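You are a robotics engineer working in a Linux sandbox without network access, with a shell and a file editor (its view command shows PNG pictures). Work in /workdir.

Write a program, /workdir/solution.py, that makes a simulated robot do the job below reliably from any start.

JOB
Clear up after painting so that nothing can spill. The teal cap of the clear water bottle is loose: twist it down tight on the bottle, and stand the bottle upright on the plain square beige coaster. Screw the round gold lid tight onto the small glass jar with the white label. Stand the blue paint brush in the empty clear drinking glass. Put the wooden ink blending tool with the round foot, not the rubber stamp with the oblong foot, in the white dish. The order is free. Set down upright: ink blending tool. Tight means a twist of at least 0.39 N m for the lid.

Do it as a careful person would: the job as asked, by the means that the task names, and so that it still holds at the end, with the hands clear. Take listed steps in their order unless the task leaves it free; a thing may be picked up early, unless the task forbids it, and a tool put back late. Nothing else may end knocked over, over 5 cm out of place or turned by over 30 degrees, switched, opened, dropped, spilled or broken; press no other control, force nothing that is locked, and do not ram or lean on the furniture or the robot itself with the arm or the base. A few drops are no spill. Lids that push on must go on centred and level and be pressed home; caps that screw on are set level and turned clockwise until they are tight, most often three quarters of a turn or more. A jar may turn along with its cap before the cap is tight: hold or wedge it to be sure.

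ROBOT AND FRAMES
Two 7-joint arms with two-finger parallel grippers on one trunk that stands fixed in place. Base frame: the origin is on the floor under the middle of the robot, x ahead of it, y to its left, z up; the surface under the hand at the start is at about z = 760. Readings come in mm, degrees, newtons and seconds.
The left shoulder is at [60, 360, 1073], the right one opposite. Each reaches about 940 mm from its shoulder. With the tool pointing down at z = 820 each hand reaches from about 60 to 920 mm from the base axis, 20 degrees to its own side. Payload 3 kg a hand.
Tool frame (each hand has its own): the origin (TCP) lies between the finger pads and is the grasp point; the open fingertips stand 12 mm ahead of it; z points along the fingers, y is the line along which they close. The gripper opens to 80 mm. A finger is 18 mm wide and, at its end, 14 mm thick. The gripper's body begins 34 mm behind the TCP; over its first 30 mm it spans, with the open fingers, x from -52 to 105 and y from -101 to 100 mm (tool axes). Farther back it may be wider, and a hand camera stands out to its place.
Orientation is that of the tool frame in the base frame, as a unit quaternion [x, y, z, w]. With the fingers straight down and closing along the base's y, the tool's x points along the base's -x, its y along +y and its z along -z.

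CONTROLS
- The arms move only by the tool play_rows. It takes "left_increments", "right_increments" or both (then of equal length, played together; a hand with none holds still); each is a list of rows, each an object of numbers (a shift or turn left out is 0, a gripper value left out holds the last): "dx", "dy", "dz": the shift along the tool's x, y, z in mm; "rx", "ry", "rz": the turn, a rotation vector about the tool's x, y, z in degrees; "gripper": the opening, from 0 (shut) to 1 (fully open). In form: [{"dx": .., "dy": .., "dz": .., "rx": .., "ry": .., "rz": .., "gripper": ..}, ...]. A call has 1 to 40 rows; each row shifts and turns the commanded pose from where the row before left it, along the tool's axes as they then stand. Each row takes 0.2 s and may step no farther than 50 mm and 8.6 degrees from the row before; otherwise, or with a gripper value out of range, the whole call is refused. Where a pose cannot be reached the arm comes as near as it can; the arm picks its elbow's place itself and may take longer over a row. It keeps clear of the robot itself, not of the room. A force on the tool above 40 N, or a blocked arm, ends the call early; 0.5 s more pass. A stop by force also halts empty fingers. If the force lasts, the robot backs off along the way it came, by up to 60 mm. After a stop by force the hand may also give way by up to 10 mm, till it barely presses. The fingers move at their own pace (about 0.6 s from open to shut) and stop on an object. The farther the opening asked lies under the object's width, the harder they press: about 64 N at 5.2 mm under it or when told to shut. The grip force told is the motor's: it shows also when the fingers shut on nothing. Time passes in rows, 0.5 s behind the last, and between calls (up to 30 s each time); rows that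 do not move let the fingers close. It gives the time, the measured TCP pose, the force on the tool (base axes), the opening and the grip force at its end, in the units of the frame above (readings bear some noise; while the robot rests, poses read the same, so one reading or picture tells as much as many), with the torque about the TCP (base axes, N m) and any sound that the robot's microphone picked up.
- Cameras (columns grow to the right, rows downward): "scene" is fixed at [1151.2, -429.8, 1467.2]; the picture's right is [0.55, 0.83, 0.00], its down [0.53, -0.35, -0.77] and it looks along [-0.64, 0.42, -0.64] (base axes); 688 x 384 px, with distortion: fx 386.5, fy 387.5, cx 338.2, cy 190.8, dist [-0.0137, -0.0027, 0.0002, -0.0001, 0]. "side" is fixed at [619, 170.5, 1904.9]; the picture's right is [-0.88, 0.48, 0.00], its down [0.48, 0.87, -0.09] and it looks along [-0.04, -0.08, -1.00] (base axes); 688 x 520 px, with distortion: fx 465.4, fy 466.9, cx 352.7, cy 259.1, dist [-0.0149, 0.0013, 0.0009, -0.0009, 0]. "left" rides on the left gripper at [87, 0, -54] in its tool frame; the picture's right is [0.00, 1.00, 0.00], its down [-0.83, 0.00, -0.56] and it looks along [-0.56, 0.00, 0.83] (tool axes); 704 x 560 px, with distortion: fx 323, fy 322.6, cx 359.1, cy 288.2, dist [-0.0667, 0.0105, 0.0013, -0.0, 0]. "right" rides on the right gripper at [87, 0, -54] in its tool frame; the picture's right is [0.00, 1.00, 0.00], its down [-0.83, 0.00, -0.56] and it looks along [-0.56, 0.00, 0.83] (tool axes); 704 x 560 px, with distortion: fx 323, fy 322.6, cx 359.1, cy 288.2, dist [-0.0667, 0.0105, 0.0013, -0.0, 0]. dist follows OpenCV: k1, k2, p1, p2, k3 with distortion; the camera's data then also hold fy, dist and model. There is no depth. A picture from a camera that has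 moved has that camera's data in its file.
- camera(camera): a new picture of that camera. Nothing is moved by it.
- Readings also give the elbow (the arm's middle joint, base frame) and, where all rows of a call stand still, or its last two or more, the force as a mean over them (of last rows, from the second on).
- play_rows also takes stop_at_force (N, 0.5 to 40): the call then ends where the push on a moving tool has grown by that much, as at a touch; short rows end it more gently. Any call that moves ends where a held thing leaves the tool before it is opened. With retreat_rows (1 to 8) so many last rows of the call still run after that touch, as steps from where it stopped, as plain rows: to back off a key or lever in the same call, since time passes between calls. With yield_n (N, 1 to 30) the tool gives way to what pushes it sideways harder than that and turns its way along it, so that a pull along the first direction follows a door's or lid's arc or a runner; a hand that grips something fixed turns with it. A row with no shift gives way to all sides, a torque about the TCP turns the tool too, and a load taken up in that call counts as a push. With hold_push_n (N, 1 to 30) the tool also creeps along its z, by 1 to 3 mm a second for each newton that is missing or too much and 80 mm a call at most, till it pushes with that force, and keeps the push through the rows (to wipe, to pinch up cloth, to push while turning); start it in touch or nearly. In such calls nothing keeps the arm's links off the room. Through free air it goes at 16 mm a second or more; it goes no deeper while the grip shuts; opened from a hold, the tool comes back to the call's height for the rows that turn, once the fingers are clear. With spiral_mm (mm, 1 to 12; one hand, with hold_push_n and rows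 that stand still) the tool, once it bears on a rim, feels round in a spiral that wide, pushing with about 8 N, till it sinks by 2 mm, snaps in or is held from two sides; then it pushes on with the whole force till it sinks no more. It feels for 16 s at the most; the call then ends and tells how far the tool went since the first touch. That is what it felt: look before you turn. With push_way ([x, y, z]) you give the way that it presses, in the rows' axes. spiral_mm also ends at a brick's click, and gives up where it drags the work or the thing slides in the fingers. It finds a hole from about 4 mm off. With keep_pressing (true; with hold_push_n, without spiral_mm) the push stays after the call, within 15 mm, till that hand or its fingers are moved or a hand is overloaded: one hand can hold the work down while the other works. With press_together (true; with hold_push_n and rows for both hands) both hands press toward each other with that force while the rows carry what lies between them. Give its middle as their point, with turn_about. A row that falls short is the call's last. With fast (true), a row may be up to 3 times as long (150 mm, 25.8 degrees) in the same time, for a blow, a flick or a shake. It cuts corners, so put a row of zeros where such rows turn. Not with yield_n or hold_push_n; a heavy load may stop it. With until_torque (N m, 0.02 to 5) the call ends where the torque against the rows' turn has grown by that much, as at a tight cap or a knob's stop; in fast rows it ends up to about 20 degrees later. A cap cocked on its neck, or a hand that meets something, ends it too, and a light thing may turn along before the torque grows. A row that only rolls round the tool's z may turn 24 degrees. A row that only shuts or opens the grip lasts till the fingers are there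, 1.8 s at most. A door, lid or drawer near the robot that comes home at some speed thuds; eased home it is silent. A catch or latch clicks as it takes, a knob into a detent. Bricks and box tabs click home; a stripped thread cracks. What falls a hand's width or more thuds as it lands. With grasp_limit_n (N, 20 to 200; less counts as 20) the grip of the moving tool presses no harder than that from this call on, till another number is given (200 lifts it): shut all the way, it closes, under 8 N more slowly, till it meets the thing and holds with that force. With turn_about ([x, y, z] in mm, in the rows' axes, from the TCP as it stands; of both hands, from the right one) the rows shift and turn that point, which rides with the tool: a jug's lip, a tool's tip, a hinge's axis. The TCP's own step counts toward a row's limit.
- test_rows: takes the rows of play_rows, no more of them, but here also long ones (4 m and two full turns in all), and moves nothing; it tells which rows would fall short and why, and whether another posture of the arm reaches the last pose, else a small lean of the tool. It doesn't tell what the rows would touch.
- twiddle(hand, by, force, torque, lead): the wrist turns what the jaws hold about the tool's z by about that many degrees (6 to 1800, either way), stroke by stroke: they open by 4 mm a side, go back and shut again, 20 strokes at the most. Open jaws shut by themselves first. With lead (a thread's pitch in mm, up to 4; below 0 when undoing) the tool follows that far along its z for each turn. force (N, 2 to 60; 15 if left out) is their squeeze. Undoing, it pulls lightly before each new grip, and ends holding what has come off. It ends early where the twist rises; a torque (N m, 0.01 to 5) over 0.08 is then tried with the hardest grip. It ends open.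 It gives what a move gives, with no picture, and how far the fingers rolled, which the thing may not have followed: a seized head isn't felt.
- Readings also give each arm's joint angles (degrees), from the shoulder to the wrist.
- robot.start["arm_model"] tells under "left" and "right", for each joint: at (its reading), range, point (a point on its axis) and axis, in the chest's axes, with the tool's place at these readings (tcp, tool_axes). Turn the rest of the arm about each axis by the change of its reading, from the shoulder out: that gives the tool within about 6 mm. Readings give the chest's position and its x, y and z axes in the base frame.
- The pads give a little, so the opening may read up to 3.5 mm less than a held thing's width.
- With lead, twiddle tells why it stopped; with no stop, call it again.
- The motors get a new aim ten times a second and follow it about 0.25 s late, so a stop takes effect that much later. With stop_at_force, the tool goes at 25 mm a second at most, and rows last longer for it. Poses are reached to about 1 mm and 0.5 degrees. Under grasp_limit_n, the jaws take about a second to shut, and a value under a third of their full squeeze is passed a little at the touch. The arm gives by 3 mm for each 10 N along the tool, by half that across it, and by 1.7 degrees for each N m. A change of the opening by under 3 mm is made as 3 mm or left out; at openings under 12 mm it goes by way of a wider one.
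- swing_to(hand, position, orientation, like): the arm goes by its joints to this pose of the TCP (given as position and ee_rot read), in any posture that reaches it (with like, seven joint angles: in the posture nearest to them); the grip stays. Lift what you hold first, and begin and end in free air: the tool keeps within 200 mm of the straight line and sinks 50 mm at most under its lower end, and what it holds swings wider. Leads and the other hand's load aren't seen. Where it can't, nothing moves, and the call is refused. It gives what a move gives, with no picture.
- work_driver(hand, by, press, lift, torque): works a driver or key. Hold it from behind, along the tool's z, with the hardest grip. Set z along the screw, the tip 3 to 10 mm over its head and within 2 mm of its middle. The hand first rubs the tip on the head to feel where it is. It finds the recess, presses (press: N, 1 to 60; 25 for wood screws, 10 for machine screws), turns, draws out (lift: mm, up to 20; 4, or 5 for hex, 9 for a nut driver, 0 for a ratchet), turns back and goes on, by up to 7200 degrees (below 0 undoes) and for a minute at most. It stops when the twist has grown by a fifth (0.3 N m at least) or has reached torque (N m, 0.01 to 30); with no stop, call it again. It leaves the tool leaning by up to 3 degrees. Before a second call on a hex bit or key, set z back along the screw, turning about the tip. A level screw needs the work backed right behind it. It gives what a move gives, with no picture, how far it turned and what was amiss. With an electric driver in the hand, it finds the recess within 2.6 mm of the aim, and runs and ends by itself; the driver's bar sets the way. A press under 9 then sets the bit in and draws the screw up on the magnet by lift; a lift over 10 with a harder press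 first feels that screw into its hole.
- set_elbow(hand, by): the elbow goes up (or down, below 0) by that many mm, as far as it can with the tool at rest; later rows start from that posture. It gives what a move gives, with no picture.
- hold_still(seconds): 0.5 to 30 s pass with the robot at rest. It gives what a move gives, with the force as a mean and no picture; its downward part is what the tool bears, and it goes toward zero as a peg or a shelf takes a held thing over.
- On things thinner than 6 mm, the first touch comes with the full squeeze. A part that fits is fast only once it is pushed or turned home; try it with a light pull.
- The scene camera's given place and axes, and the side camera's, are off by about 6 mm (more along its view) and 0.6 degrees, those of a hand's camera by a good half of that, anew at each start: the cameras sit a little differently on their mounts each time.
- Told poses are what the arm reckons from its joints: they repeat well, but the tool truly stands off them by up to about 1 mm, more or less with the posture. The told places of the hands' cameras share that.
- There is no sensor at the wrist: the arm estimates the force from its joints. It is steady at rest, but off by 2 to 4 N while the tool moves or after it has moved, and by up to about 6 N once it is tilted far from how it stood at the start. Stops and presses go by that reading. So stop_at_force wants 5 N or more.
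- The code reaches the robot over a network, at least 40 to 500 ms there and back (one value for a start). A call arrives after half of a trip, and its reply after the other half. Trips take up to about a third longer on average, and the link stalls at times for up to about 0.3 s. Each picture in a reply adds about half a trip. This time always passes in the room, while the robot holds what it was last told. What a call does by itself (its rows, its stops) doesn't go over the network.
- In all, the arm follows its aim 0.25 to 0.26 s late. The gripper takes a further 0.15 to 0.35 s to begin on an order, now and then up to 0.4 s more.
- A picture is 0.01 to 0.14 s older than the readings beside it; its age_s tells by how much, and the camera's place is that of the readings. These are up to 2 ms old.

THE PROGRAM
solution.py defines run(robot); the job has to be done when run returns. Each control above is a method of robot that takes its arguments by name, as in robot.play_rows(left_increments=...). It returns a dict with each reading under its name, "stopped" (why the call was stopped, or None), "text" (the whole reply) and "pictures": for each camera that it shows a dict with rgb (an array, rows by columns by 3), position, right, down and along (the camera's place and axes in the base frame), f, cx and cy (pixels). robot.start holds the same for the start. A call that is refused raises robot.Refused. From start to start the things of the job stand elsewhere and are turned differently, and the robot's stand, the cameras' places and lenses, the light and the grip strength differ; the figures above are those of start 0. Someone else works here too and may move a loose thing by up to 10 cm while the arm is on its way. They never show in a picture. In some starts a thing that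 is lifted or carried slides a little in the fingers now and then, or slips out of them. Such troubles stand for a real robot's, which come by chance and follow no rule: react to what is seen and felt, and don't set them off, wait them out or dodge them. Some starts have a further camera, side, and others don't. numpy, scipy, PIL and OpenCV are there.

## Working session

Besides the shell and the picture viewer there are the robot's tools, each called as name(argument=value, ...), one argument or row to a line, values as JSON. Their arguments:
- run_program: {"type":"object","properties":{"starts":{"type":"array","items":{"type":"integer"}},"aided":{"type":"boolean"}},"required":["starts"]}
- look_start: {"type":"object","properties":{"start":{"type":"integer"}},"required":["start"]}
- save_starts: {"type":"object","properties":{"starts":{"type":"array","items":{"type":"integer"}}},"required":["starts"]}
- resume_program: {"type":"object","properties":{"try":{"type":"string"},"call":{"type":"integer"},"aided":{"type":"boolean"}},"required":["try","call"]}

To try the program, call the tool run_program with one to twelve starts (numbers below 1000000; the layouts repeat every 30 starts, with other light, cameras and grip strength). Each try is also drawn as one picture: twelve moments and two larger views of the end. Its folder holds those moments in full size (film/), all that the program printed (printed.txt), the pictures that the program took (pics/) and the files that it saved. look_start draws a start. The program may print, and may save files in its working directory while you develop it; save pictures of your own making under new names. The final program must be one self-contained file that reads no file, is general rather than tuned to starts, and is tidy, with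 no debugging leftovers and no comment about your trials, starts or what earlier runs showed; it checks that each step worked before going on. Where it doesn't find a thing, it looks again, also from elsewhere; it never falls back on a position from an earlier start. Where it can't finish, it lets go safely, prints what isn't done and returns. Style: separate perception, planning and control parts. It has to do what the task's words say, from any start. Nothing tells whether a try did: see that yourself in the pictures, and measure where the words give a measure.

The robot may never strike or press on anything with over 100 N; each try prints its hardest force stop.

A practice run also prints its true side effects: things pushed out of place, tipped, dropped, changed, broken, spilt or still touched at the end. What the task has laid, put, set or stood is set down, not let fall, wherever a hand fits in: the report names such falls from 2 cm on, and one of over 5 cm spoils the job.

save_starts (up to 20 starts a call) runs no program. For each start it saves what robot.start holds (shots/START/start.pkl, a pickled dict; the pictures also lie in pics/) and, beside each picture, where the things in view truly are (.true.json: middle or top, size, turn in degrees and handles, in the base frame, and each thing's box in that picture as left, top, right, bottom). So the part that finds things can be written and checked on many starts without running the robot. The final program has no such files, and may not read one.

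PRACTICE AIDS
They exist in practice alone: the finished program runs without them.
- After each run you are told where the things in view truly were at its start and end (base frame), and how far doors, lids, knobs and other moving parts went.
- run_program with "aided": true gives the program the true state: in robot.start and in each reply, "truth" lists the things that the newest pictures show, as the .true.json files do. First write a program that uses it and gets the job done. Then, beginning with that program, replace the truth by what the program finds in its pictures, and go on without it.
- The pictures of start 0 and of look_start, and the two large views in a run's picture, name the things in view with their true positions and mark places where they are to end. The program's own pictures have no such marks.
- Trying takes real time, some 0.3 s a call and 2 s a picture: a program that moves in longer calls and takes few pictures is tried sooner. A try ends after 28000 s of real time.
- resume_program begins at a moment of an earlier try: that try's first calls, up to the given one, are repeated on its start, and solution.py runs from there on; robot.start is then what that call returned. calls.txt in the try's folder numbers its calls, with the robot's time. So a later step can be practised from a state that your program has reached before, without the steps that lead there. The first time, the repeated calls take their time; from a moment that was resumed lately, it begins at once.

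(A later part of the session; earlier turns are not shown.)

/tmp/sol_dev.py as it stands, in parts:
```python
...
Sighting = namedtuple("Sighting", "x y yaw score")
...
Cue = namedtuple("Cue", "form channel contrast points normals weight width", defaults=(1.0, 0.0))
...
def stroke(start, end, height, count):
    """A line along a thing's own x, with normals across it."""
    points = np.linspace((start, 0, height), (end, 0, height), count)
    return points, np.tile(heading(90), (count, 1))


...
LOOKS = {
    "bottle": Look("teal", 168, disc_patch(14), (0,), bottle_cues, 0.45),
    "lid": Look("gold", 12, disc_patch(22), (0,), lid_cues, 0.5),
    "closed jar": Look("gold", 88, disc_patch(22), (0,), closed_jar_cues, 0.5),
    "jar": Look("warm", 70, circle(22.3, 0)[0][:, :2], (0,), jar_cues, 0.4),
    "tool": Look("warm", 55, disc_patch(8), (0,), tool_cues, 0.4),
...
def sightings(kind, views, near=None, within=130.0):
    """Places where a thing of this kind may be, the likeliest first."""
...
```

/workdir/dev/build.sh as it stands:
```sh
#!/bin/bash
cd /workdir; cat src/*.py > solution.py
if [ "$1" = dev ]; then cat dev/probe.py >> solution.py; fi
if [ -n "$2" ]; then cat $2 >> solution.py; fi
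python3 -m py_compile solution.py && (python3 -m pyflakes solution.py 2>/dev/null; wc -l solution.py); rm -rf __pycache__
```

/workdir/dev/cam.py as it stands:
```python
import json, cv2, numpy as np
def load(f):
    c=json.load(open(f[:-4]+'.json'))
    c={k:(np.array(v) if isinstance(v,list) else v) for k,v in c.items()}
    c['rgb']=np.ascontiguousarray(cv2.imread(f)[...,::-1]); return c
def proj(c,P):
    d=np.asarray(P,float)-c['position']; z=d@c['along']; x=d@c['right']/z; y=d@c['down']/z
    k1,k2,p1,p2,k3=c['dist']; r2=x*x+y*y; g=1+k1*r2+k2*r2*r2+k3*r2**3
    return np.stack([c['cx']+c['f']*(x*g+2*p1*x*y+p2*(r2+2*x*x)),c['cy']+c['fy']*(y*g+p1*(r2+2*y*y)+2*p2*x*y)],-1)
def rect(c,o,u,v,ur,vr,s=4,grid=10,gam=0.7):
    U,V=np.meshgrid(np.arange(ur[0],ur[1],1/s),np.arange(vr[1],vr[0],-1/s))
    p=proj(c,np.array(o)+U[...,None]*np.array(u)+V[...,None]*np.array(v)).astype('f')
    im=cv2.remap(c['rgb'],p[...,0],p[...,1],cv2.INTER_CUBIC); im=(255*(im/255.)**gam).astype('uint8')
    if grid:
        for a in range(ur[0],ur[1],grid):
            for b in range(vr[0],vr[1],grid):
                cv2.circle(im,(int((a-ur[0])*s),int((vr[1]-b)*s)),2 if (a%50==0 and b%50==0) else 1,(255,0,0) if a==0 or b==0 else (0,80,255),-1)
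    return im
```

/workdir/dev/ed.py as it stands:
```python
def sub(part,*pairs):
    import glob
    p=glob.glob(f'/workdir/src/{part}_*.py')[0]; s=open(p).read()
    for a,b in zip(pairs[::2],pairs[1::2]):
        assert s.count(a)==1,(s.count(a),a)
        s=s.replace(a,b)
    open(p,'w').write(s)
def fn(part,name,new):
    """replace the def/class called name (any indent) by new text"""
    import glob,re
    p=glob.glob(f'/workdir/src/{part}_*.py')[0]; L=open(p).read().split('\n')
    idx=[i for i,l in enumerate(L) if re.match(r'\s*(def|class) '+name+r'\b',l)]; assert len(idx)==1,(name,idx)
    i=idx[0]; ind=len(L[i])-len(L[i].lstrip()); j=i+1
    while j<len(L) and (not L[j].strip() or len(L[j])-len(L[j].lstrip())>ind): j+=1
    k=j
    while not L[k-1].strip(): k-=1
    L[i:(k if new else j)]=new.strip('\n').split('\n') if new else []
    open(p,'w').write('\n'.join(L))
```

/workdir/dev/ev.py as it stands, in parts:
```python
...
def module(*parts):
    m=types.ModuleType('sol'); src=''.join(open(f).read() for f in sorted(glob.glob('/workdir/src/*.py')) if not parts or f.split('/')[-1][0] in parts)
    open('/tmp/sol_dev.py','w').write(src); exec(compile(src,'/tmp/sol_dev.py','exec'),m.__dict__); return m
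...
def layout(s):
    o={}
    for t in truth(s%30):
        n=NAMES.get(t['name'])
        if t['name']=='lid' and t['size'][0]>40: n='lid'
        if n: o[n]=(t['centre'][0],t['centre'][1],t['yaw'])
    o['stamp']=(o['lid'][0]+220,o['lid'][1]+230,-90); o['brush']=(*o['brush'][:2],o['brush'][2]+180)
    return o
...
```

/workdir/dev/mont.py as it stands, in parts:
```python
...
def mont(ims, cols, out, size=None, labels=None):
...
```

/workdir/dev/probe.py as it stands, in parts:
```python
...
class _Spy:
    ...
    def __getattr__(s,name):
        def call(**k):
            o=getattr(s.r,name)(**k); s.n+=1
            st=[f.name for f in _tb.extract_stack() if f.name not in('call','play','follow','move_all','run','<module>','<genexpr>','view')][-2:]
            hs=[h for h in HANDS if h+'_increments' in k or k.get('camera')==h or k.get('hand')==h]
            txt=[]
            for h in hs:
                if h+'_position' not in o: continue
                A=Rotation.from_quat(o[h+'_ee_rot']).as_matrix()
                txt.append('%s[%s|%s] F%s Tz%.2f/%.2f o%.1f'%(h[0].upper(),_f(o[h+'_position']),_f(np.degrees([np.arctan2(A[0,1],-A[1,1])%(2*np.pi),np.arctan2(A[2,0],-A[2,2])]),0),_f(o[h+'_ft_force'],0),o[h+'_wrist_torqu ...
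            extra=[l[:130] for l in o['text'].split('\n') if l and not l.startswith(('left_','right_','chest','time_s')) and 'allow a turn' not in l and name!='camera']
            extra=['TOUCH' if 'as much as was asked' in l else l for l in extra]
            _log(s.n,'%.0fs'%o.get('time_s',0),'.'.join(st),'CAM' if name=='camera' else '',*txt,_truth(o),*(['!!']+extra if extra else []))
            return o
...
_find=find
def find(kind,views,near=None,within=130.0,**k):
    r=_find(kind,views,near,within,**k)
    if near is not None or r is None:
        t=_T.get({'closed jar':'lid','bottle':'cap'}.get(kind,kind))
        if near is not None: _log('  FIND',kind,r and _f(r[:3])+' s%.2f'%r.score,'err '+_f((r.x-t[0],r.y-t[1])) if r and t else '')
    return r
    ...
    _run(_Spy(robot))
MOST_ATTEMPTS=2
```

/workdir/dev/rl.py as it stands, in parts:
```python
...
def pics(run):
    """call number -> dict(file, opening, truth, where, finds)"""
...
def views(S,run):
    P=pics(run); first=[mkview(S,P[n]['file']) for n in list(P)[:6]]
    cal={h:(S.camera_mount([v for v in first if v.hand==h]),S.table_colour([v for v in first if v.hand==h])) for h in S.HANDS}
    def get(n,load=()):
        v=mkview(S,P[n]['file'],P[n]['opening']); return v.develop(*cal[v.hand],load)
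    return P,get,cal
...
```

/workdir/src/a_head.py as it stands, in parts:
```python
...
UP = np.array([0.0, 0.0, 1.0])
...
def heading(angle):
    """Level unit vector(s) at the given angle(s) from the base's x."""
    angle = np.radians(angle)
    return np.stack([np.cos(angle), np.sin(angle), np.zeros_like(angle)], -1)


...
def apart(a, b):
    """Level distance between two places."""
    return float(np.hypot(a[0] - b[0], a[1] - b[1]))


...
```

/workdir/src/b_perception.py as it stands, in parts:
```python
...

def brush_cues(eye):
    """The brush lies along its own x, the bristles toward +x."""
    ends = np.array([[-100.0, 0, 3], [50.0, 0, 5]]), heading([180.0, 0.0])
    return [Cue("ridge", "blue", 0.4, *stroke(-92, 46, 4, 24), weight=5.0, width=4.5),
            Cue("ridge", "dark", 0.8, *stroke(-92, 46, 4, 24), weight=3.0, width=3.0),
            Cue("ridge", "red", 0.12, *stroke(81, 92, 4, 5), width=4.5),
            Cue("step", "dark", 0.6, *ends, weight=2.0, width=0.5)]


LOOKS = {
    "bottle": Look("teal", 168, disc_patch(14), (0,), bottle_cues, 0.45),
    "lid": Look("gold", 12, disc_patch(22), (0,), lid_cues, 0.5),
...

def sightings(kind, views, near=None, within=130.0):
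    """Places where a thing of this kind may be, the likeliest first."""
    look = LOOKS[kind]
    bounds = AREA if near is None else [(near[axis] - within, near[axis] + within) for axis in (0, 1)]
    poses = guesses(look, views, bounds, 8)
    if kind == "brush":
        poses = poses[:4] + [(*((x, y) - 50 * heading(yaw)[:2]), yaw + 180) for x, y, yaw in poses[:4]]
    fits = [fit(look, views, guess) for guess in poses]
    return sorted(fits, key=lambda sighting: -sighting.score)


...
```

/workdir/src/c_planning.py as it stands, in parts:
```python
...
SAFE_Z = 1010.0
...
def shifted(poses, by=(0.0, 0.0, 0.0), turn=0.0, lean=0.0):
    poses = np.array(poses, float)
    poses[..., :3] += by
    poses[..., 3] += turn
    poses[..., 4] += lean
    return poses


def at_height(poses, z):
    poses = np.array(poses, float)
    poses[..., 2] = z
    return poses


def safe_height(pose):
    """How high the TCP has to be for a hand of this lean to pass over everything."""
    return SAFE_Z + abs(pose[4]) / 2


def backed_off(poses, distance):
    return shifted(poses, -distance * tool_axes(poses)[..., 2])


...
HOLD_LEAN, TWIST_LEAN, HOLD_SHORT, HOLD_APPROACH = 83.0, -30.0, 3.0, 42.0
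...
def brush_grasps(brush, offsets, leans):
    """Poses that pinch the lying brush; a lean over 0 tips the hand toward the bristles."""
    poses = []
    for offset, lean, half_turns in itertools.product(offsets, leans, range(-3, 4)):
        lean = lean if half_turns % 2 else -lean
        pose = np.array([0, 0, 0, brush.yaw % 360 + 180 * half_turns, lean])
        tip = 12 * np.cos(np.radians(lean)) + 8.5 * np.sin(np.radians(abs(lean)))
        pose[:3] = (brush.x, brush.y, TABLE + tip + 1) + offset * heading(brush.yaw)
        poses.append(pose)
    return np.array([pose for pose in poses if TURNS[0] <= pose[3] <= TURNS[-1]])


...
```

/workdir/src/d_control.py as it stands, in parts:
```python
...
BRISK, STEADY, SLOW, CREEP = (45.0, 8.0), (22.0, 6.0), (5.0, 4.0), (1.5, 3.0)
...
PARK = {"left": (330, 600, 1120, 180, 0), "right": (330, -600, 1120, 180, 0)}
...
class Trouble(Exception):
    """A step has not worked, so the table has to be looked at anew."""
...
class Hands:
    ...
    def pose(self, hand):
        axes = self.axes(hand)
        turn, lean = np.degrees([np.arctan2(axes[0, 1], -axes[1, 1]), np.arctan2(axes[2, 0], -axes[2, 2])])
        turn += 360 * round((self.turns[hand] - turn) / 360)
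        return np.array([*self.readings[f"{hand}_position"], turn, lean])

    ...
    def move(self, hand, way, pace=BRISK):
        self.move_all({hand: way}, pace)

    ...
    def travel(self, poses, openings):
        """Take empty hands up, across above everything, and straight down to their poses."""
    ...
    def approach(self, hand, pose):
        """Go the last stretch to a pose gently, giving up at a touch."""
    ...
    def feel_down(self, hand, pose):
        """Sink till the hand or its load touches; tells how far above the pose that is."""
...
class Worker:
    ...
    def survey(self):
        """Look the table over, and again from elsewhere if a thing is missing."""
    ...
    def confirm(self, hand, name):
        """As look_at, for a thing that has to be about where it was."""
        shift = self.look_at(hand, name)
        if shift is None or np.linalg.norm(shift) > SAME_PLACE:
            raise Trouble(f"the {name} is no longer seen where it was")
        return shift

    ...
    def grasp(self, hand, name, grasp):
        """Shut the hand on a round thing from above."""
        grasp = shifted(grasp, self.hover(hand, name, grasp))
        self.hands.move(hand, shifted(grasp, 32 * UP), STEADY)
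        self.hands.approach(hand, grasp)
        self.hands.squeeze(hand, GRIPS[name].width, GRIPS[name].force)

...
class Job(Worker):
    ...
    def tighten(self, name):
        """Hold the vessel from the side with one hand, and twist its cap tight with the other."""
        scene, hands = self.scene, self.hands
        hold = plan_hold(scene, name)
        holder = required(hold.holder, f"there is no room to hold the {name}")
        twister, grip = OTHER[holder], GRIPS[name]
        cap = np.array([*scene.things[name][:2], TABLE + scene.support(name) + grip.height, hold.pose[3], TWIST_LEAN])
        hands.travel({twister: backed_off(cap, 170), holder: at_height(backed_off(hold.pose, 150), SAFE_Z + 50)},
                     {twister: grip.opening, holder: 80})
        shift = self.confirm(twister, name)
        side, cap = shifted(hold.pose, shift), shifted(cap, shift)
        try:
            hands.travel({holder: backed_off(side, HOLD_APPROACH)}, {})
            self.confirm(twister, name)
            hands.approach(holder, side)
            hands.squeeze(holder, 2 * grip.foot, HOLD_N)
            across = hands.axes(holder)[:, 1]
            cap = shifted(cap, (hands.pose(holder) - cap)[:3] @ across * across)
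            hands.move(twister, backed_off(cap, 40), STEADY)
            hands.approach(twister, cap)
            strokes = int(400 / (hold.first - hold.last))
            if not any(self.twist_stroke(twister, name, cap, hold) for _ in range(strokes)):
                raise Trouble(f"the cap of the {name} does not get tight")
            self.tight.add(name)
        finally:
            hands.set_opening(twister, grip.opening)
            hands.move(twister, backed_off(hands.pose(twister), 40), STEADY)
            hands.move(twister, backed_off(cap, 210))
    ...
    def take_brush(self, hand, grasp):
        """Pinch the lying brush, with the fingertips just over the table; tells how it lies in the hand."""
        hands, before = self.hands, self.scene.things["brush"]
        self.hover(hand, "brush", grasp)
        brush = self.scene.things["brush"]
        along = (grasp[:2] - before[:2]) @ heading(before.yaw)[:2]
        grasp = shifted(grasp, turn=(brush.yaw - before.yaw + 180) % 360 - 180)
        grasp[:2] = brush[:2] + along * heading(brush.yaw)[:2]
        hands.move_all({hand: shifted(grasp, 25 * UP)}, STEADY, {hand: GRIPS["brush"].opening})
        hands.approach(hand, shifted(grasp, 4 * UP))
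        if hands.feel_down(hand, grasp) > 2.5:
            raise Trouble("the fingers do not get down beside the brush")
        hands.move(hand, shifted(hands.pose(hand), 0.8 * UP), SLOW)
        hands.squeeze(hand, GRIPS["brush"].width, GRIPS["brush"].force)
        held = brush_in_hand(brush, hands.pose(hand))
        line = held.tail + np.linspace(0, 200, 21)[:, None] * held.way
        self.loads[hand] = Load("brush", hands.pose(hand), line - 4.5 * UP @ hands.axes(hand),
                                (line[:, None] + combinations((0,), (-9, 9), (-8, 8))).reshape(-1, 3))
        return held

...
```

View /workdir/runs/013_start9/film.png

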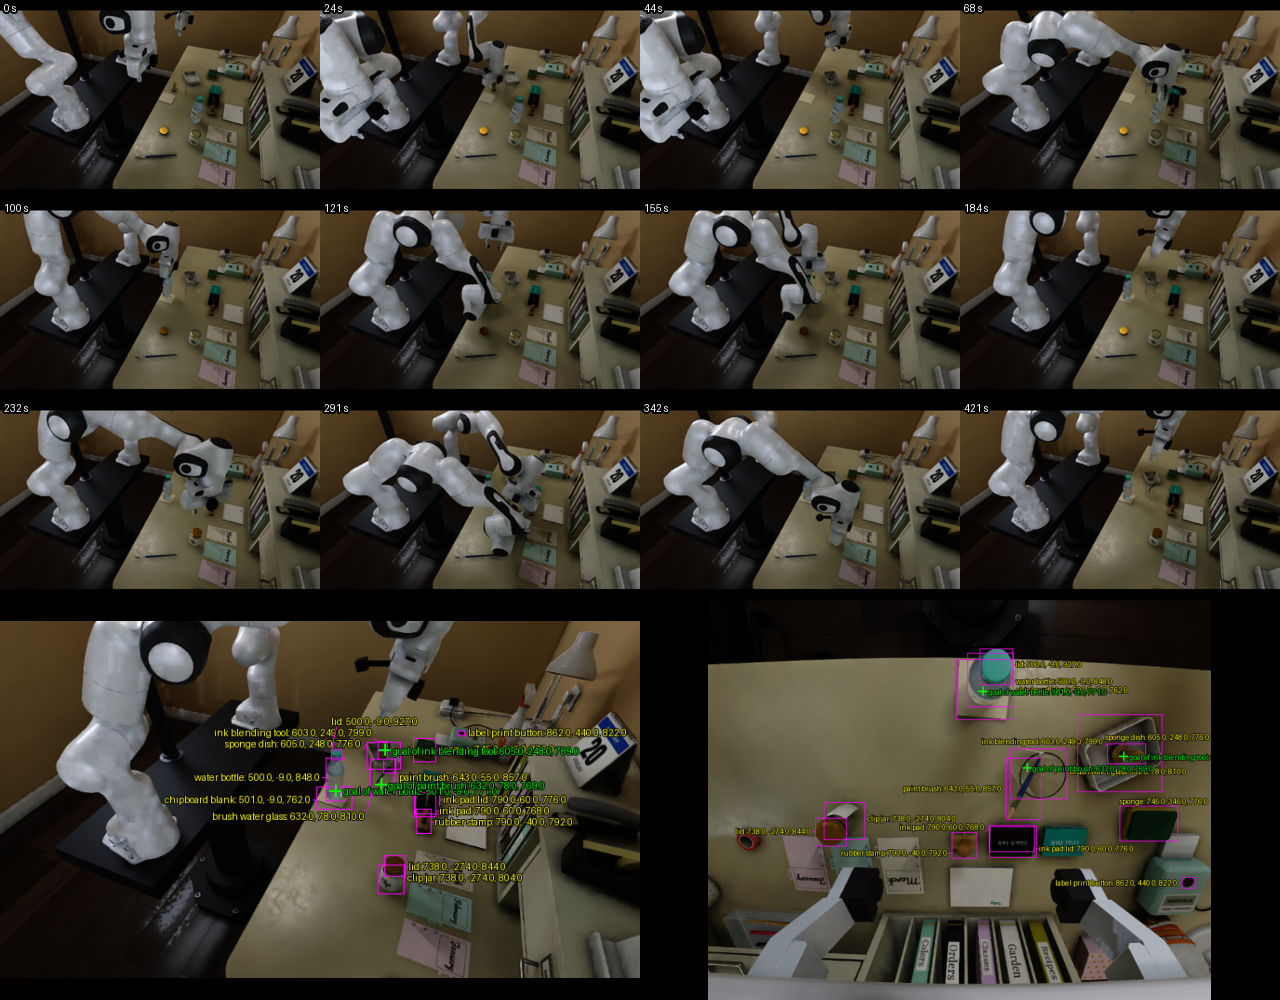

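```bash
cd /workdir && sed -i "s/and 'allow a turn' not in l and/and 'allow a turn' not in l and 'stops so far' not in l and/" dev/probe.py && cat > /tmp/t.py <<'EOF'
import sys; sys.path.insert(0,'/workdir/dev')
from rl import *
from cam import rect
S=module(); ims=[]
for run,n in [('013_start6',185),('013_start6',159),('013_start31',160),('013_start9',193),('013_start6',6),('013_start31',3),('013_start9',3)]:
    P=pics(run); t=P[n]['truth']['brush']; c=load(P[n]['file'])
    ims.append(rect(c,(t[0],t[1],764),S.heading(t[3]+180),S.heading(t[3]+270),(-120,120),(-12,12),4,0))
mont(ims,1,'/tmp/a.png')
EOF
python3 /tmp/t.py
```

```text
(no output)
```

View /tmp/a.png

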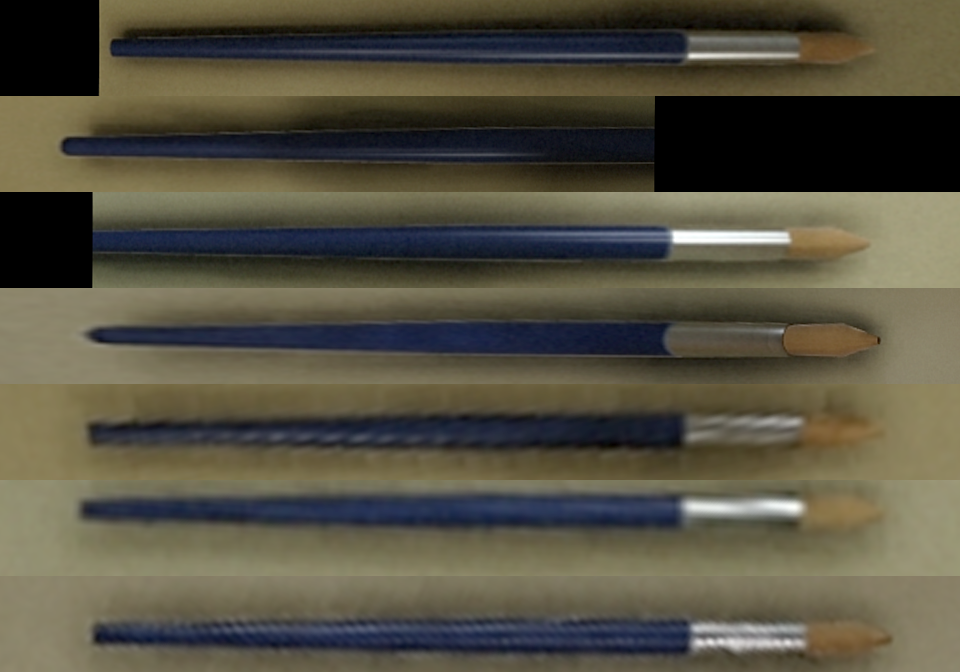

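```bash
cd /workdir && cat > /tmp/e.py <<'EOF'
import sys; sys.path.insert(0,'/workdir/dev')
from ed import *
fn('b','brush_cues','''
def brush_cues(eye):
    """The brush lies along its own x: a tapered blue handle, then a ferrule, then the bristles."""
    ends = np.array([[-100.0, 0, 3], [50.0, 0, 5]]), heading([180.0, 0.0])
    handle, across = stroke(-92, 46, 4, 24)
    bulge = across * np.interp(handle[:, :1], (-100, -5, 50), (2.0, 4.2, 4.0))
    return [Cue("ridge", "blue", 0.4, handle, across, weight=4.0, width=4.5),
            Cue("step", "dark", 0.6, np.vstack([handle + bulge, handle - bulge]), np.vstack([across, -across]), 4.0),
            Cue("ridge", "red", 0.12, *stroke(81, 92, 4, 5), weight=2.0, width=4.5),
            Cue("step", "dark", 0.6, *ends, weight=2.0, width=2.0)]
''')
fn('b','find','''
def find(kind, views, near=None, within=np.inf, away_from=()):
    """The best sighting that is good enough and not at one of the given places, or None.

    Less is asked of a thing that is expected within a small area.
    """
    least = LOOKS[kind].least * (0.75 if within < 30 else 1.0)
    for sighting in sightings(kind, views, near, within):
        if (sighting.score >= least and apart(sighting, near or sighting) <= within
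                and all(apart(sighting, place) > 28 for place in away_from)):
            return sighting
    return None
''')
sub('b','def sightings(kind, views, near=None, within=130.0):','def sightings(kind, views, near=None, within=np.inf):')
sub('c','TABLE + tip + 1)','TABLE + tip + 1.8)')
sub('d','''        hands.approach(hand, shifted(grasp, 4 * UP))
        if hands.feel_down(hand, grasp) > 2.5:
            raise Trouble("the fingers do not get down beside the brush")
        hands.move(hand, shifted(hands.pose(hand), 0.8 * UP), SLOW)
''','''        hands.approach(hand, grasp)
''','''        hands.travel({twister: backed_off(cap, 170), holder: at_height(backed_off(hold.pose, 150), SAFE_Z + 50)},
                     {twister: grip.opening, holder: 80})
        shift = self.confirm(twister, name)
        side, cap = shifted(hold.pose, shift), shifted(cap, shift)
        try:
            hands.travel({holder: backed_off(side, HOLD_APPROACH)}, {})
            self.confirm(twister, name)
''','''        hands.travel({holder: (*cap[:2], SAFE_Z, cap[3], 15), twister: PARK[twister]}, {holder: 80})
        shift = self.confirm(holder, name)
        side, cap = shifted(hold.pose, shift), shifted(cap, shift)
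        hands.travel({holder: at_height(backed_off(side, HOLD_APPROACH), safe_height(side))}, {})
        try:
            hands.travel({twister: backed_off(cap, 170), holder: backed_off(side, HOLD_APPROACH)},
                         {twister: grip.opening})
            self.confirm(twister, name)
''','''            hands.move(twister, backed_off(cap, 40), STEADY)
''','''            scene.things[name] = Sighting(*cap[:2], 0.0, 1.0)
            hands.move(twister, backed_off(cap, 40), STEADY)
''')
EOF
python3 /tmp/e.py; sed -i 's/def find(kind,views,near=None,within=130.0/def find(kind,views,near=None,within=np.inf/; s/^MOST_ATTEMPTS=2/MOST_ATTEMPTS=3/' dev/probe.py; cat > /tmp/t.py <<'EOF'
import sys; sys.path.insert(0,'/workdir/dev')
from rl import *
S=module()
def rep(F,t):
    ok=lambda f: S.apart(f,t)<10 and abs((f.yaw-t[2]+180)%360-180)<5
    g=[f for f in F if ok(f)]; b=[f.score for f in F if not ok(f)]
    return '%.1f:%02d/%02d'%(S.apart(g[0],t),g[0].score*100,100*max(b+[0])) if g else '--'
for d in sorted(glob.glob('/workdir/runs/005*')+glob.glob('/workdir/runs/013*')):
    s=int(d.split('start')[-1]); V,cal=survey(S,d); print(s,rep(S.sightings('brush',V),layout(s)['brush']),end=' | ')
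for run,n in [('013_start6',185),('013_start6',159),('013_start31',160),('013_start9',193)]:
    P,get,cal=views(S,run); t=P[n]['truth']['brush']; t=(t[0],t[1],t[3]+180); print(rep(S.sightings('brush',[get(n)],t,20),t))
EOF
python3 /tmp/t.py; dev/build.sh dev
```

```text
1 1.0:84/52 | 12 1.7:83/51 | 13 3.9:84/52 | 15 2.7:88/54 | 19 2.9:87/54 | 2 0.9:84/51 | 20 0.7:75/48 | 24 1.8:85/52 | 3 4.4:76/46 | 5 1.5:85/49 | 7 1.6:87/55 | 9 5.2:81/48 | 31 0.3:85/52 | 6 4.3:69/49 | 9 5.6:85/49 | 4.7:61/60
6.4:57/43
1.2:56/67
6.5:87/51
1566 solution.py
```

run_program(
  starts=[42,43,51,41,34,44,32,59],
  aided=true,
)

```text
start 42: the program ran to its end; ended at 362 s after 188 calls; force stops 0; side effects: none; picture: runs/014_start42/film.png
truly, at the start (base frame, mm): water bottle middle [783.0, -87.0, 844.0], turned -179.0 degrees; chipboard blank middle [613.0, 47.0, 762.0], turned -167.0 degrees; clip jar middle [643.0, -295.0, 804.0], turned 9.0 degrees; paint brush middle [772.0, -326.0, 764.0], turned 90.0 degrees; water jar top [728.0, 115.0, 769.0], turned -62.0 degrees; ink blending tool middle [784.0, 7.0, 795.0], turned 31.0 degrees; sponge dish middle [638.0, 255.0, 776.0], turned -116.0 degrees; lid middle [620.0, -220.0, 767.0], turned -90.0 degrees; lid middle [783.0, -87.0, 926.0], turned -179.0 degrees; brush water glass middle [728.0, 115.0, 810.0], turned -62.0 degrees; ink pad lid middle [840.0, 110.0, 776.0], turned -90.0 degrees; ink pad lid middle [840.0, 220.0, 776.0], turned -90.0 degrees; ink pad middle [840.0, 110.0, 768.0], turned -90.0 degrees; ink pad middle [840.0, 220.0, 768.0], turned -90.0 degrees
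truly, at the end (base frame, mm): water bottle middle [617.0, 47.0, 848.0], turned 176.0 degrees; chipboard blank middle [613.0, 47.0, 762.0], turned -167.0 degrees; clip jar middle [645.0, -295.0, 804.0], turned -7.0 degrees; paint brush middle [738.0, 138.0, 857.0], turned -111.0 degrees; water jar top [728.0, 115.0, 769.0], turned -62.0 degrees; ink blending tool middle [638.0, 257.0, 799.0], turned 31.0 degrees; sponge dish middle [638.0, 255.0, 776.0], turned -116.0 degrees; lid middle [617.0, 47.0, 927.0], turned -94.0 degrees; brush water glass middle [728.0, 115.0, 810.0], turned -62.0 degrees; lid middle [645.0, -295.0, 845.0], turned 159.0 degrees; sponge middle [795.0, 395.0, 776.0]; rubber stamp middle [840.0, 10.0, 792.0], turned -90.0 degrees; label print button middle [912.0, 490.0, 822.0], slid to -0.0 (shut 0.0, open 2.0); ink pad lid middle [840.0, 110.0, 776.0], turned -90.0 degrees; ink pad middle [840.0, 110.0, 768.0], turned -90.0 degrees
truly, parts that move: label print button slides from 0 (shut) to 2 (open) mm: -0 at the start, -0 to -0 on the way, -0 at the end; hutch drawer slides from 0 (shut) to 164 (open) mm: 0 at the start, 0 to 0 on the way, 0 at the end
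Looking again, because a pose was not reached.
Looking again, because a pose was not reached.
Looking again, because a pose was not reached.
Not done: the gold lid is not tight on the jar.

start 43: the program ran to its end; ended at 427 s after 224 calls; force stops 0; side effects: none; picture: runs/014_start43/film.png
truly, at the start (base frame, mm): water bottle middle [714.0, -182.0, 844.0], turned 7.0 degrees; chipboard blank middle [623.0, -62.0, 762.0], turned -52.0 degrees; clip jar middle [510.0, -36.0, 804.0], turned -156.0 degrees; paint brush middle [699.0, -384.0, 764.0], turned -33.0 degrees; water jar top [601.0, 42.0, 769.0], turned -2.0 degrees; ink blending tool middle [738.0, -42.0, 795.0], turned -63.0 degrees; sponge dish middle [546.0, 369.0, 776.0], turned 54.0 degrees; brush water glass middle [601.0, 42.0, 810.0], turned -2.0 degrees; lid middle [714.0, -182.0, 926.0], turned 7.0 degrees; ink pad lid middle [790.0, 60.0, 776.0], turned -90.0 degrees; ink pad lid middle [790.0, 170.0, 776.0], turned -90.0 degrees; ink pad middle [790.0, 60.0, 768.0], turned -90.0 degrees; ink pad middle [790.0, 170.0, 768.0], turned -90.0 degrees; rubber stamp middle [790.0, -40.0, 792.0], turned -90.0 degrees; lid middle [570.0, -270.0, 767.0], turned -90.0 degrees; sponge middle [745.0, 345.0, 776.0]
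truly, at the end (base frame, mm): water bottle middle [624.0, -61.0, 848.0], turned 5.0 degrees; chipboard blank middle [623.0, -62.0, 762.0], turned -52.0 degrees; clip jar middle [513.0, -35.0, 804.0], turned -165.0 degrees; paint brush middle [610.0, 19.0, 857.0], turned 110.0 degrees; water jar top [601.0, 42.0, 769.0], turned -2.0 degrees; ink blending tool middle [544.0, 367.0, 799.0], turned -63.0 degrees; sponge dish middle [546.0, 369.0, 776.0], turned 54.0 degrees; lid middle [624.0, -61.0, 927.0], turned 95.0 degrees; lid middle [513.0, -35.0, 844.0], turned 42.0 degrees; brush water glass middle [601.0, 42.0, 810.0], turned -2.0 degrees; rubber stamp middle [790.0, -40.0, 792.0], turned -90.0 degrees; label print button middle [862.0, 440.0, 822.0], slid to -0.0 (shut 0.0, open 2.0); sponge middle [745.0, 345.0, 776.0]; ink pad lid middle [790.0, 60.0, 776.0], turned -90.0 degrees; ink pad middle [790.0, 60.0, 768.0], turned -90.0 degrees; spray bottle trigger middle [1025.0, 477.0, 985.0], turned to -0.0 degrees (shut 0.0, open 20.0)
truly, parts that move: label print button slides from 0 (shut) to 2 (open) mm: -0 at the start, -0 to -0 on the way, -0 at the end; spray bottle trigger turns from 0 (shut) to 20 (open) degrees: -0 at the start, -0 to -0 on the way, -0 at the end; stapler arm turns from 0 (shut) to 9 (open) degrees: -0 at the start, -0 to -0 on the way, -0 at the end; hutch drawer slides from 0 (shut) to 164 (open) mm: 0 at the start, 0 to 0 on the way, 0 at the end
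The job is done.

start 51: the program ran to its end; ended at 520 s after 234 calls; force stops 0; side effects: none; picture: runs/014_start51/film.png
truly, at the start (base frame, mm): water bottle middle [719.0, 61.0, 844.0], turned 171.0 degrees; chipboard blank middle [593.0, 65.0, 762.0], turned 106.0 degrees; clip jar middle [633.0, -48.0, 804.0], turned 155.0 degrees; paint brush middle [611.0, -329.0, 764.0], turned 46.0 degrees; water jar top [662.0, 184.0, 769.0], turned 24.0 degrees; ink blending tool middle [665.0, -170.0, 795.0], turned -9.0 degrees; sponge dish middle [603.0, 412.0, 776.0], turned -49.0 degrees; lid middle [719.0, 61.0, 926.0], turned 171.0 degrees; brush water glass middle [662.0, 184.0, 810.0], turned 24.0 degrees; lid middle [570.0, -170.0, 767.0], turned -90.0 degrees; chipboard divider middle [865.0, -194.0, 761.0], turned -90.0 degrees; chipboard divider middle [865.0, -304.0, 761.0], turned -92.0 degrees
truly, at the end (base frame, mm): water bottle middle [595.0, 65.0, 848.0], turned 165.0 degrees; chipboard blank middle [593.0, 65.0, 762.0], turned 106.0 degrees; clip jar middle [636.0, -48.0, 804.0], turned 142.0 degrees; paint brush middle [686.0, 192.0, 857.0], turned -155.0 degrees; water jar top [662.0, 184.0, 769.0], turned 24.0 degrees; ink blending tool middle [600.0, 412.0, 799.0], turned -9.0 degrees; sponge dish middle [603.0, 412.0, 776.0], turned -49.0 degrees; lid middle [595.0, 65.0, 927.0], turned -105.0 degrees; lid middle [636.0, -48.0, 844.0], turned 158.0 degrees; sponge middle [745.0, 445.0, 776.0]; label print button middle [862.0, 540.0, 822.0], slid to -0.0 (shut 0.0, open 2.0); rubber stamp middle [790.0, 60.0, 792.0], turned -90.0 degrees; brush water glass middle [662.0, 184.0, 810.0], turned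 24.0 degrees; ink pad lid middle [790.0, 270.0, 776.0], turned -90.0 degrees; label printer middle [868.0, 540.0, 790.0], turned -90.0 degrees; ink pad lid middle [790.0, 160.0, 776.0], turned -90.0 degrees
truly, parts that move: label print button slides from 0 (shut) to 2 (open) mm: -0 at the start, -0 to -0 on the way, -0 at the end
The job is done.

start 41: the program ran to its end; ended at 479 s after 230 calls; force stops 0; side effects: none; picture: runs/014_start41/film.png
truly, at the start (base frame, mm): water bottle middle [616.0, 163.0, 844.0], turned 40.0 degrees; chipboard blank middle [558.0, 272.0, 762.0], turned -163.0 degrees; clip jar middle [556.0, -64.0, 804.0], turned -78.0 degrees; paint brush middle [699.0, -89.0, 764.0], turned 118.0 degrees; water jar top [695.0, 279.0, 769.0], turned -64.0 degrees; ink blending tool middle [701.0, 127.0, 795.0], turned 37.0 degrees; sponge dish middle [542.0, 440.0, 776.0], turned -55.0 degrees; lid middle [616.0, 163.0, 926.0], turned 40.0 degrees; lid middle [570.0, -170.0, 767.0], turned -90.0 degrees; brush water glass middle [695.0, 279.0, 810.0], turned -64.0 degrees
truly, at the end (base frame, mm): water bottle middle [556.0, 272.0, 848.0], turned 35.0 degrees; chipboard blank middle [558.0, 272.0, 762.0], turned -163.0 degrees; clip jar middle [559.0, -60.0, 804.0], turned -106.0 degrees; paint brush middle [695.0, 254.0, 856.0], turned 90.0 degrees; water jar top [695.0, 279.0, 769.0], turned -64.0 degrees; ink blending tool middle [541.0, 441.0, 799.0], turned 37.0 degrees; sponge dish middle [542.0, 440.0, 776.0], turned -55.0 degrees; lid middle [556.0, 272.0, 927.0], turned 133.0 degrees; lid middle [559.0, -60.0, 844.0], turned -147.0 degrees; sponge middle [745.0, 445.0, 776.0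]; brush water glass middle [695.0, 279.0, 810.0], turned -64.0 degrees; label print button middle [862.0, 540.0, 822.0], slid to -0.0 (shut 0.0, open 2.0); rubber stamp middle [790.0, 60.0, 792.0], turned -90.0 degrees; ink pad lid middle [790.0, 270.0, 776.0], turned -90.0 degrees; label printer middle [868.0, 540.0, 790.0], turned -90.0 degrees; ink pad lid middle [790.0, 160.0, 776.0], turned -90.0 degrees
truly, parts that move: label print button slides from 0 (shut) to 2 (open) mm: -0 at the start, -0 to -0 on the way, -0 at the end; top desk drawer slides from 0 (shut) to 400 (open) mm: 0 at the start, 0 to 0 on the way, 0 at the end; stapler arm turns from 0 (shut) to 9 (open) degrees: -0 at the start, -0 to -0 on the way, -0 at the end
The job is done.

start 34: the program ran to its end; ended at 495 s after 223 calls; force stops 1, the hardest at 40 N; side effects: bead jar was pushed out of place; picture: runs/014_start34/film.png
truly, at the start (base frame, mm): water bottle middle [654.0, -42.0, 844.0], turned -141.0 degrees; chipboard blank middle [502.0, 154.0, 762.0], turned 122.0 degrees; clip jar middle [667.0, 93.0, 804.0], turned 146.0 degrees; paint brush middle [681.0, -399.0, 764.0], turned -106.0 degrees; water jar top [669.0, 234.0, 769.0], turned -144.0 degrees; ink blending tool middle [571.0, -63.0, 795.0], turned 145.0 degrees; sponge dish middle [516.0, 395.0, 776.0], turned 58.0 degrees; lid middle [654.0, -42.0, 926.0], turned -141.0 degrees; lid middle [570.0, -220.0, 767.0], turned -90.0 degrees; brush water glass middle [669.0, 234.0, 810.0], turned -144.0 degrees
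truly, at the end (base frame, mm): water bottle middle [503.0, 155.0, 848.0], turned -144.0 degrees; chipboard blank middle [502.0, 154.0, 762.0], turned 122.0 degrees; clip jar middle [571.0, -216.0, 804.0], turned -76.0 degrees; paint brush middle [690.0, 248.0, 856.0], turned -145.0 degrees; water jar top [669.0, 234.0, 769.0], turned -144.0 degrees; ink blending tool middle [514.0, 396.0, 799.0], turned 145.0 degrees; sponge dish middle [516.0, 395.0, 776.0], turned 58.0 degrees; lid middle [503.0, 155.0, 927.0], turned -49.0 degrees; lid middle [571.0, -216.0, 844.0], turned -23.0 degrees; sponge middle [745.0, 395.0, 776.0]; label print button middle [862.0, 490.0, 822.0], slid to -0.0 (shut 0.0, open 2.0); rubber stamp middle [790.0, 10.0, 792.0], turned -90.0 degrees; brush water glass middle [669.0, 234.0, 810.0], turned -144.0 degrees; ink pad lid middle [790.0, 110.0, 776.0], turned -90.0 degrees; ink pad middle [790.0, 110.0, 768.0], turned -90.0 degrees; label printer middle [868.0, 490.0, 790.0], turned -90.0 degrees
truly, parts that move: label print button slides from 0 (shut) to 2 (open) mm: -0 at the start, -0 to -0 on the way, -0 at the end; hutch drawer slides from 0 (shut) to 164 (open) mm: 0 at the start, 0 to 0 on the way, 0 at the end
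Looking again, because the lid does not sink onto the jar.
Looking again, because a move was stopped: stopped in row 10 (right hand): the force on the tool passed its limit at 40 N (the readings are from after the stop); the commanded pose is now the measured one.
The job is done.

start 44: the program ran to its end; ended at 538 s after 253 calls; force stops 0; side effects: none; picture: runs/014_start44/film.png
truly, at the start (base frame, mm): water bottle middle [625.0, 56.0, 844.0], turned 9.0 degrees; chipboard blank middle [521.0, 78.0, 762.0], turned 103.0 degrees; clip jar middle [692.0, -159.0, 804.0], turned 115.0 degrees; paint brush middle [696.0, -327.0, 764.0], turned -61.0 degrees; water jar top [675.0, 278.0, 769.0], turned 139.0 degrees; ink blending tool middle [500.0, -270.0, 795.0], turned 100.0 degrees; sponge dish middle [505.0, 385.0, 776.0], turned 157.0 degrees; lid middle [625.0, 56.0, 926.0], turned 9.0 degrees; brush water glass middle [675.0, 278.0, 810.0], turned 139.0 degrees; lid middle [570.0, -220.0, 767.0], turned -90.0 degrees; ink pad lid middle [790.0, 220.0, 776.0], turned -90.0 degrees; ink pad middle [790.0, 220.0, 768.0], turned -90.0 degrees; sponge middle [745.0, 395.0, 776.0]; ink pad lid middle [790.0, 110.0, 776.0], turned -90.0 degrees; ink pad middle [790.0, 110.0, 768.0], turned -90.0 degrees; rubber stamp middle [790.0, 10.0, 792.0], turned -90.0 degrees
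truly, at the end (base frame, mm): water bottle middle [524.0, 76.0, 848.0], turned 2.0 degrees; chipboard blank middle [521.0, 78.0, 762.0], turned 103.0 degrees; clip jar middle [692.0, -161.0, 804.0], turned 104.0 degrees; paint brush middle [697.0, -327.0, 764.0], turned -59.0 degrees; water jar top [675.0, 278.0, 769.0], turned 139.0 degrees; ink blending tool middle [503.0, 385.0, 799.0], turned 99.0 degrees; sponge dish middle [505.0, 385.0, 776.0], turned 157.0 degrees; lid middle [524.0, 76.0, 927.0], turned 95.0 degrees; lid middle [692.0, -161.0, 844.0], turned 162.0 degrees; sponge middle [745.0, 395.0, 776.0]; brush water glass middle [675.0, 278.0, 810.0], turned 139.0 degrees; label print button middle [862.0, 490.0, 822.0], slid to -0.0 (shut 0.0, open 2.0); rubber stamp middle [790.0, 10.0, 792.0], turned -90.0 degrees; ink pad lid middle [790.0, 110.0, 776.0], turned -90.0 degrees; ink pad middle [790.0, 110.0, 768.0], turned -90.0 degrees; spray bottle trigger middle [1025.0, 527.0, 985.0], turned to -0.0 degrees (shut 0.0, open 20.0)
truly, parts that move: label print button slides from 0 (shut) to 2 (open) mm: -0 at the start, -0 to -0 on the way, -0 at the end; spray bottle trigger turns from 0 (shut) to 20 (open) degrees: -0 at the start, -0 to -0 on the way, -0 at the end; top desk drawer slides from 0 (shut) to 400 (open) mm: 0 at the start, 0 to 0 on the way, 0 at the end; hutch drawer slides from 0 (shut) to 164 (open) mm: 0 at the start, 0 to 0 on the way, 0 at the end
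Looking again, because there is no room for the hand at the glass.
Looking again, because there is no room for the hand at the glass.
Looking again, because there is no room for the hand at the glass.
Not done: the brush does not stand in the glass.

start 32: the program ran to its end; ended at 445 s after 214 calls; force stops 0; side effects: none; picture: runs/014_start32/film.png
truly, at the start (base frame, mm): water bottle middle [676.0, -165.0, 844.0], turned 106.0 degrees; chipboard blank middle [494.0, 129.0, 762.0], turned 119.0 degrees; clip jar middle [547.0, -2.0, 804.0], turned -123.0 degrees; paint brush middle [651.0, -356.0, 764.0], turned -47.0 degrees; water jar top [602.0, 123.0, 769.0], turned -74.0 degrees; ink blending tool middle [513.0, -213.0, 795.0], turned 2.0 degrees; sponge dish middle [552.0, 339.0, 776.0], turned 65.0 degrees; lid middle [676.0, -165.0, 926.0], turned 106.0 degrees; lid middle [570.0, -220.0, 767.0], turned -90.0 degrees; brush water glass middle [602.0, 123.0, 810.0], turned -74.0 degrees; ink pad lid middle [790.0, 220.0, 776.0], turned -90.0 degrees; sponge middle [745.0, 395.0, 776.0]; ink pad middle [790.0, 220.0, 768.0], turned -90.0 degrees; ink pad lid middle [790.0, 110.0, 776.0], turned -90.0 degrees; ink pad middle [790.0, 110.0, 768.0], turned -90.0 degrees; label print button middle [862.0, 490.0, 822.0], slid to -0.0 (shut 0.0, open 2.0)
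truly, at the end (base frame, mm): water bottle middle [496.0, 130.0, 848.0], turned 102.0 degrees; chipboard blank middle [494.0, 129.0, 762.0], turned 119.0 degrees; clip jar middle [546.0, -9.0, 804.0], turned -136.0 degrees; paint brush middle [599.0, 147.0, 857.0], turned -79.0 degrees; water jar top [602.0, 123.0, 769.0], turned -74.0 degrees; ink blending tool middle [550.0, 339.0, 799.0], turned 2.0 degrees; sponge dish middle [552.0, 339.0, 776.0], turned 65.0 degrees; lid middle [546.0, -9.0, 844.0], turned -142.0 degrees; lid middle [496.0, 130.0, 927.0], turned -168.0 degrees; brush water glass middle [602.0, 123.0, 810.0], turned -74.0 degrees; sponge middle [745.0, 395.0, 776.0]; label print button middle [862.0, 490.0, 822.0], slid to -0.0 (shut 0.0, open 2.0); rubber stamp middle [790.0, 10.0, 792.0], turned -90.0 degrees; ink pad lid middle [790.0, 110.0, 776.0], turned -90.0 degrees; ink pad middle [790.0, 110.0, 768.0], turned -90.0 degrees; label printer middle [868.0, 490.0, 790.0], turned -90.0 degrees
truly, parts that move: label print button slides from 0 (shut) to 2 (open) mm: -0 at the start, -0 to -0 on the way, -0 at the end; top desk drawer slides from 0 (shut) to 400 (open) mm: 0 at the start, 0 to 0 on the way, 0 at the end; stapler arm turns from 0 (shut) to 9 (open) degrees: -0 at the start, -0 to -0 on the way, -0 at the end
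The job is done.

start 59: the program ran to its end; ended at 633 s after 337 calls; force stops 1, the hardest at 51 N; side effects: bead jar was pushed out of place; picture: runs/014_start59/film.png
truly, at the start (base frame, mm): water bottle middle [528.0, -45.0, 844.0], turned 68.0 degrees; chipboard blank middle [504.0, 48.0, 762.0], turned 13.0 degrees; clip jar middle [503.0, -142.0, 804.0], turned -142.0 degrees; paint brush middle [723.0, -70.0, 764.0], turned 104.0 degrees; water jar top [690.0, 263.0, 769.0], turned 22.0 degrees; ink blending tool middle [645.0, -54.0, 795.0], turned -90.0 degrees; sponge dish middle [548.0, 195.0, 776.0], turned 169.0 degrees; lid middle [528.0, -45.0, 926.0], turned 68.0 degrees; lid middle [570.0, -220.0, 767.0], turned -90.0 degrees; brush water glass middle [690.0, 263.0, 810.0], turned 22.0 degrees; chipboard divider middle [865.0, -244.0, 761.0], turned -90.0 degrees; chipboard divider middle [865.0, -134.0, 761.0], turned -88.0 degrees; rubber stamp middle [790.0, 10.0, 792.0], turned -90.0 degrees; sponge middle [745.0, 395.0, 776.0]; ink pad lid middle [790.0, 220.0, 776.0], turned -90.0 degrees; chipboard divider middle [865.0, -354.0, 761.0], turned -92.0 degrees
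truly, at the end (base frame, mm): water bottle middle [832.0, -133.0, 845.0], turned 60.0 degrees; chipboard blank middle [504.0, 48.0, 762.0], turned 13.0 degrees; clip jar middle [569.0, -220.0, 804.0], turned 104.0 degrees; paint brush middle [660.0, -35.0, 764.0], turned 104.0 degrees; water jar top [690.0, 263.0, 769.0], turned 22.0 degrees; ink blending tool middle [548.0, 194.0, 799.0], turned -93.0 degrees; sponge dish middle [548.0, 195.0, 776.0], turned 169.0 degrees; lid middle [832.0, -133.0, 925.0], turned 152.0 degrees; lid middle [569.0, -220.0, 844.0], turned -4.0 degrees; sponge middle [745.0, 395.0, 776.0]; label print button middle [862.0, 490.0, 822.0], slid to -0.0 (shut 0.0, open 2.0); rubber stamp middle [790.0, 10.0, 792.0], turned -90.0 degrees; brush water glass middle [690.0, 263.0, 810.0], turned 22.0 degrees; ink pad lid middle [790.0, 110.0, 776.0], turned -90.0 degrees; ink pad middle [790.0, 110.0, 768.0], turned -90.0 degrees; label printer middle [868.0, 490.0, 790.0], turned -90.0 degrees
truly, parts that move: label print button slides from 0 (shut) to 2 (open) mm: -0 at the start, -0 to -0 on the way, -0 at the end; stapler arm turns from 0 (shut) to 9 (open) degrees: -0 at the start, -0 to -0 on the way, -0 at the end
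Looking again, because the lid does not sink onto the jar.
Looking again, because a move was stopped: stopped in row 11 (right hand): the force on the tool passed its limit at 51 N (the readings are from after the stop); the commanded pose is now the measured one.
Looking again, because there is no room for the hand at the glass.
Looking again, because there is no room for the hand at the glass.
Not done: the bottle does not stand on the coaster.
Not done: the brush does not stand in the glass.
```

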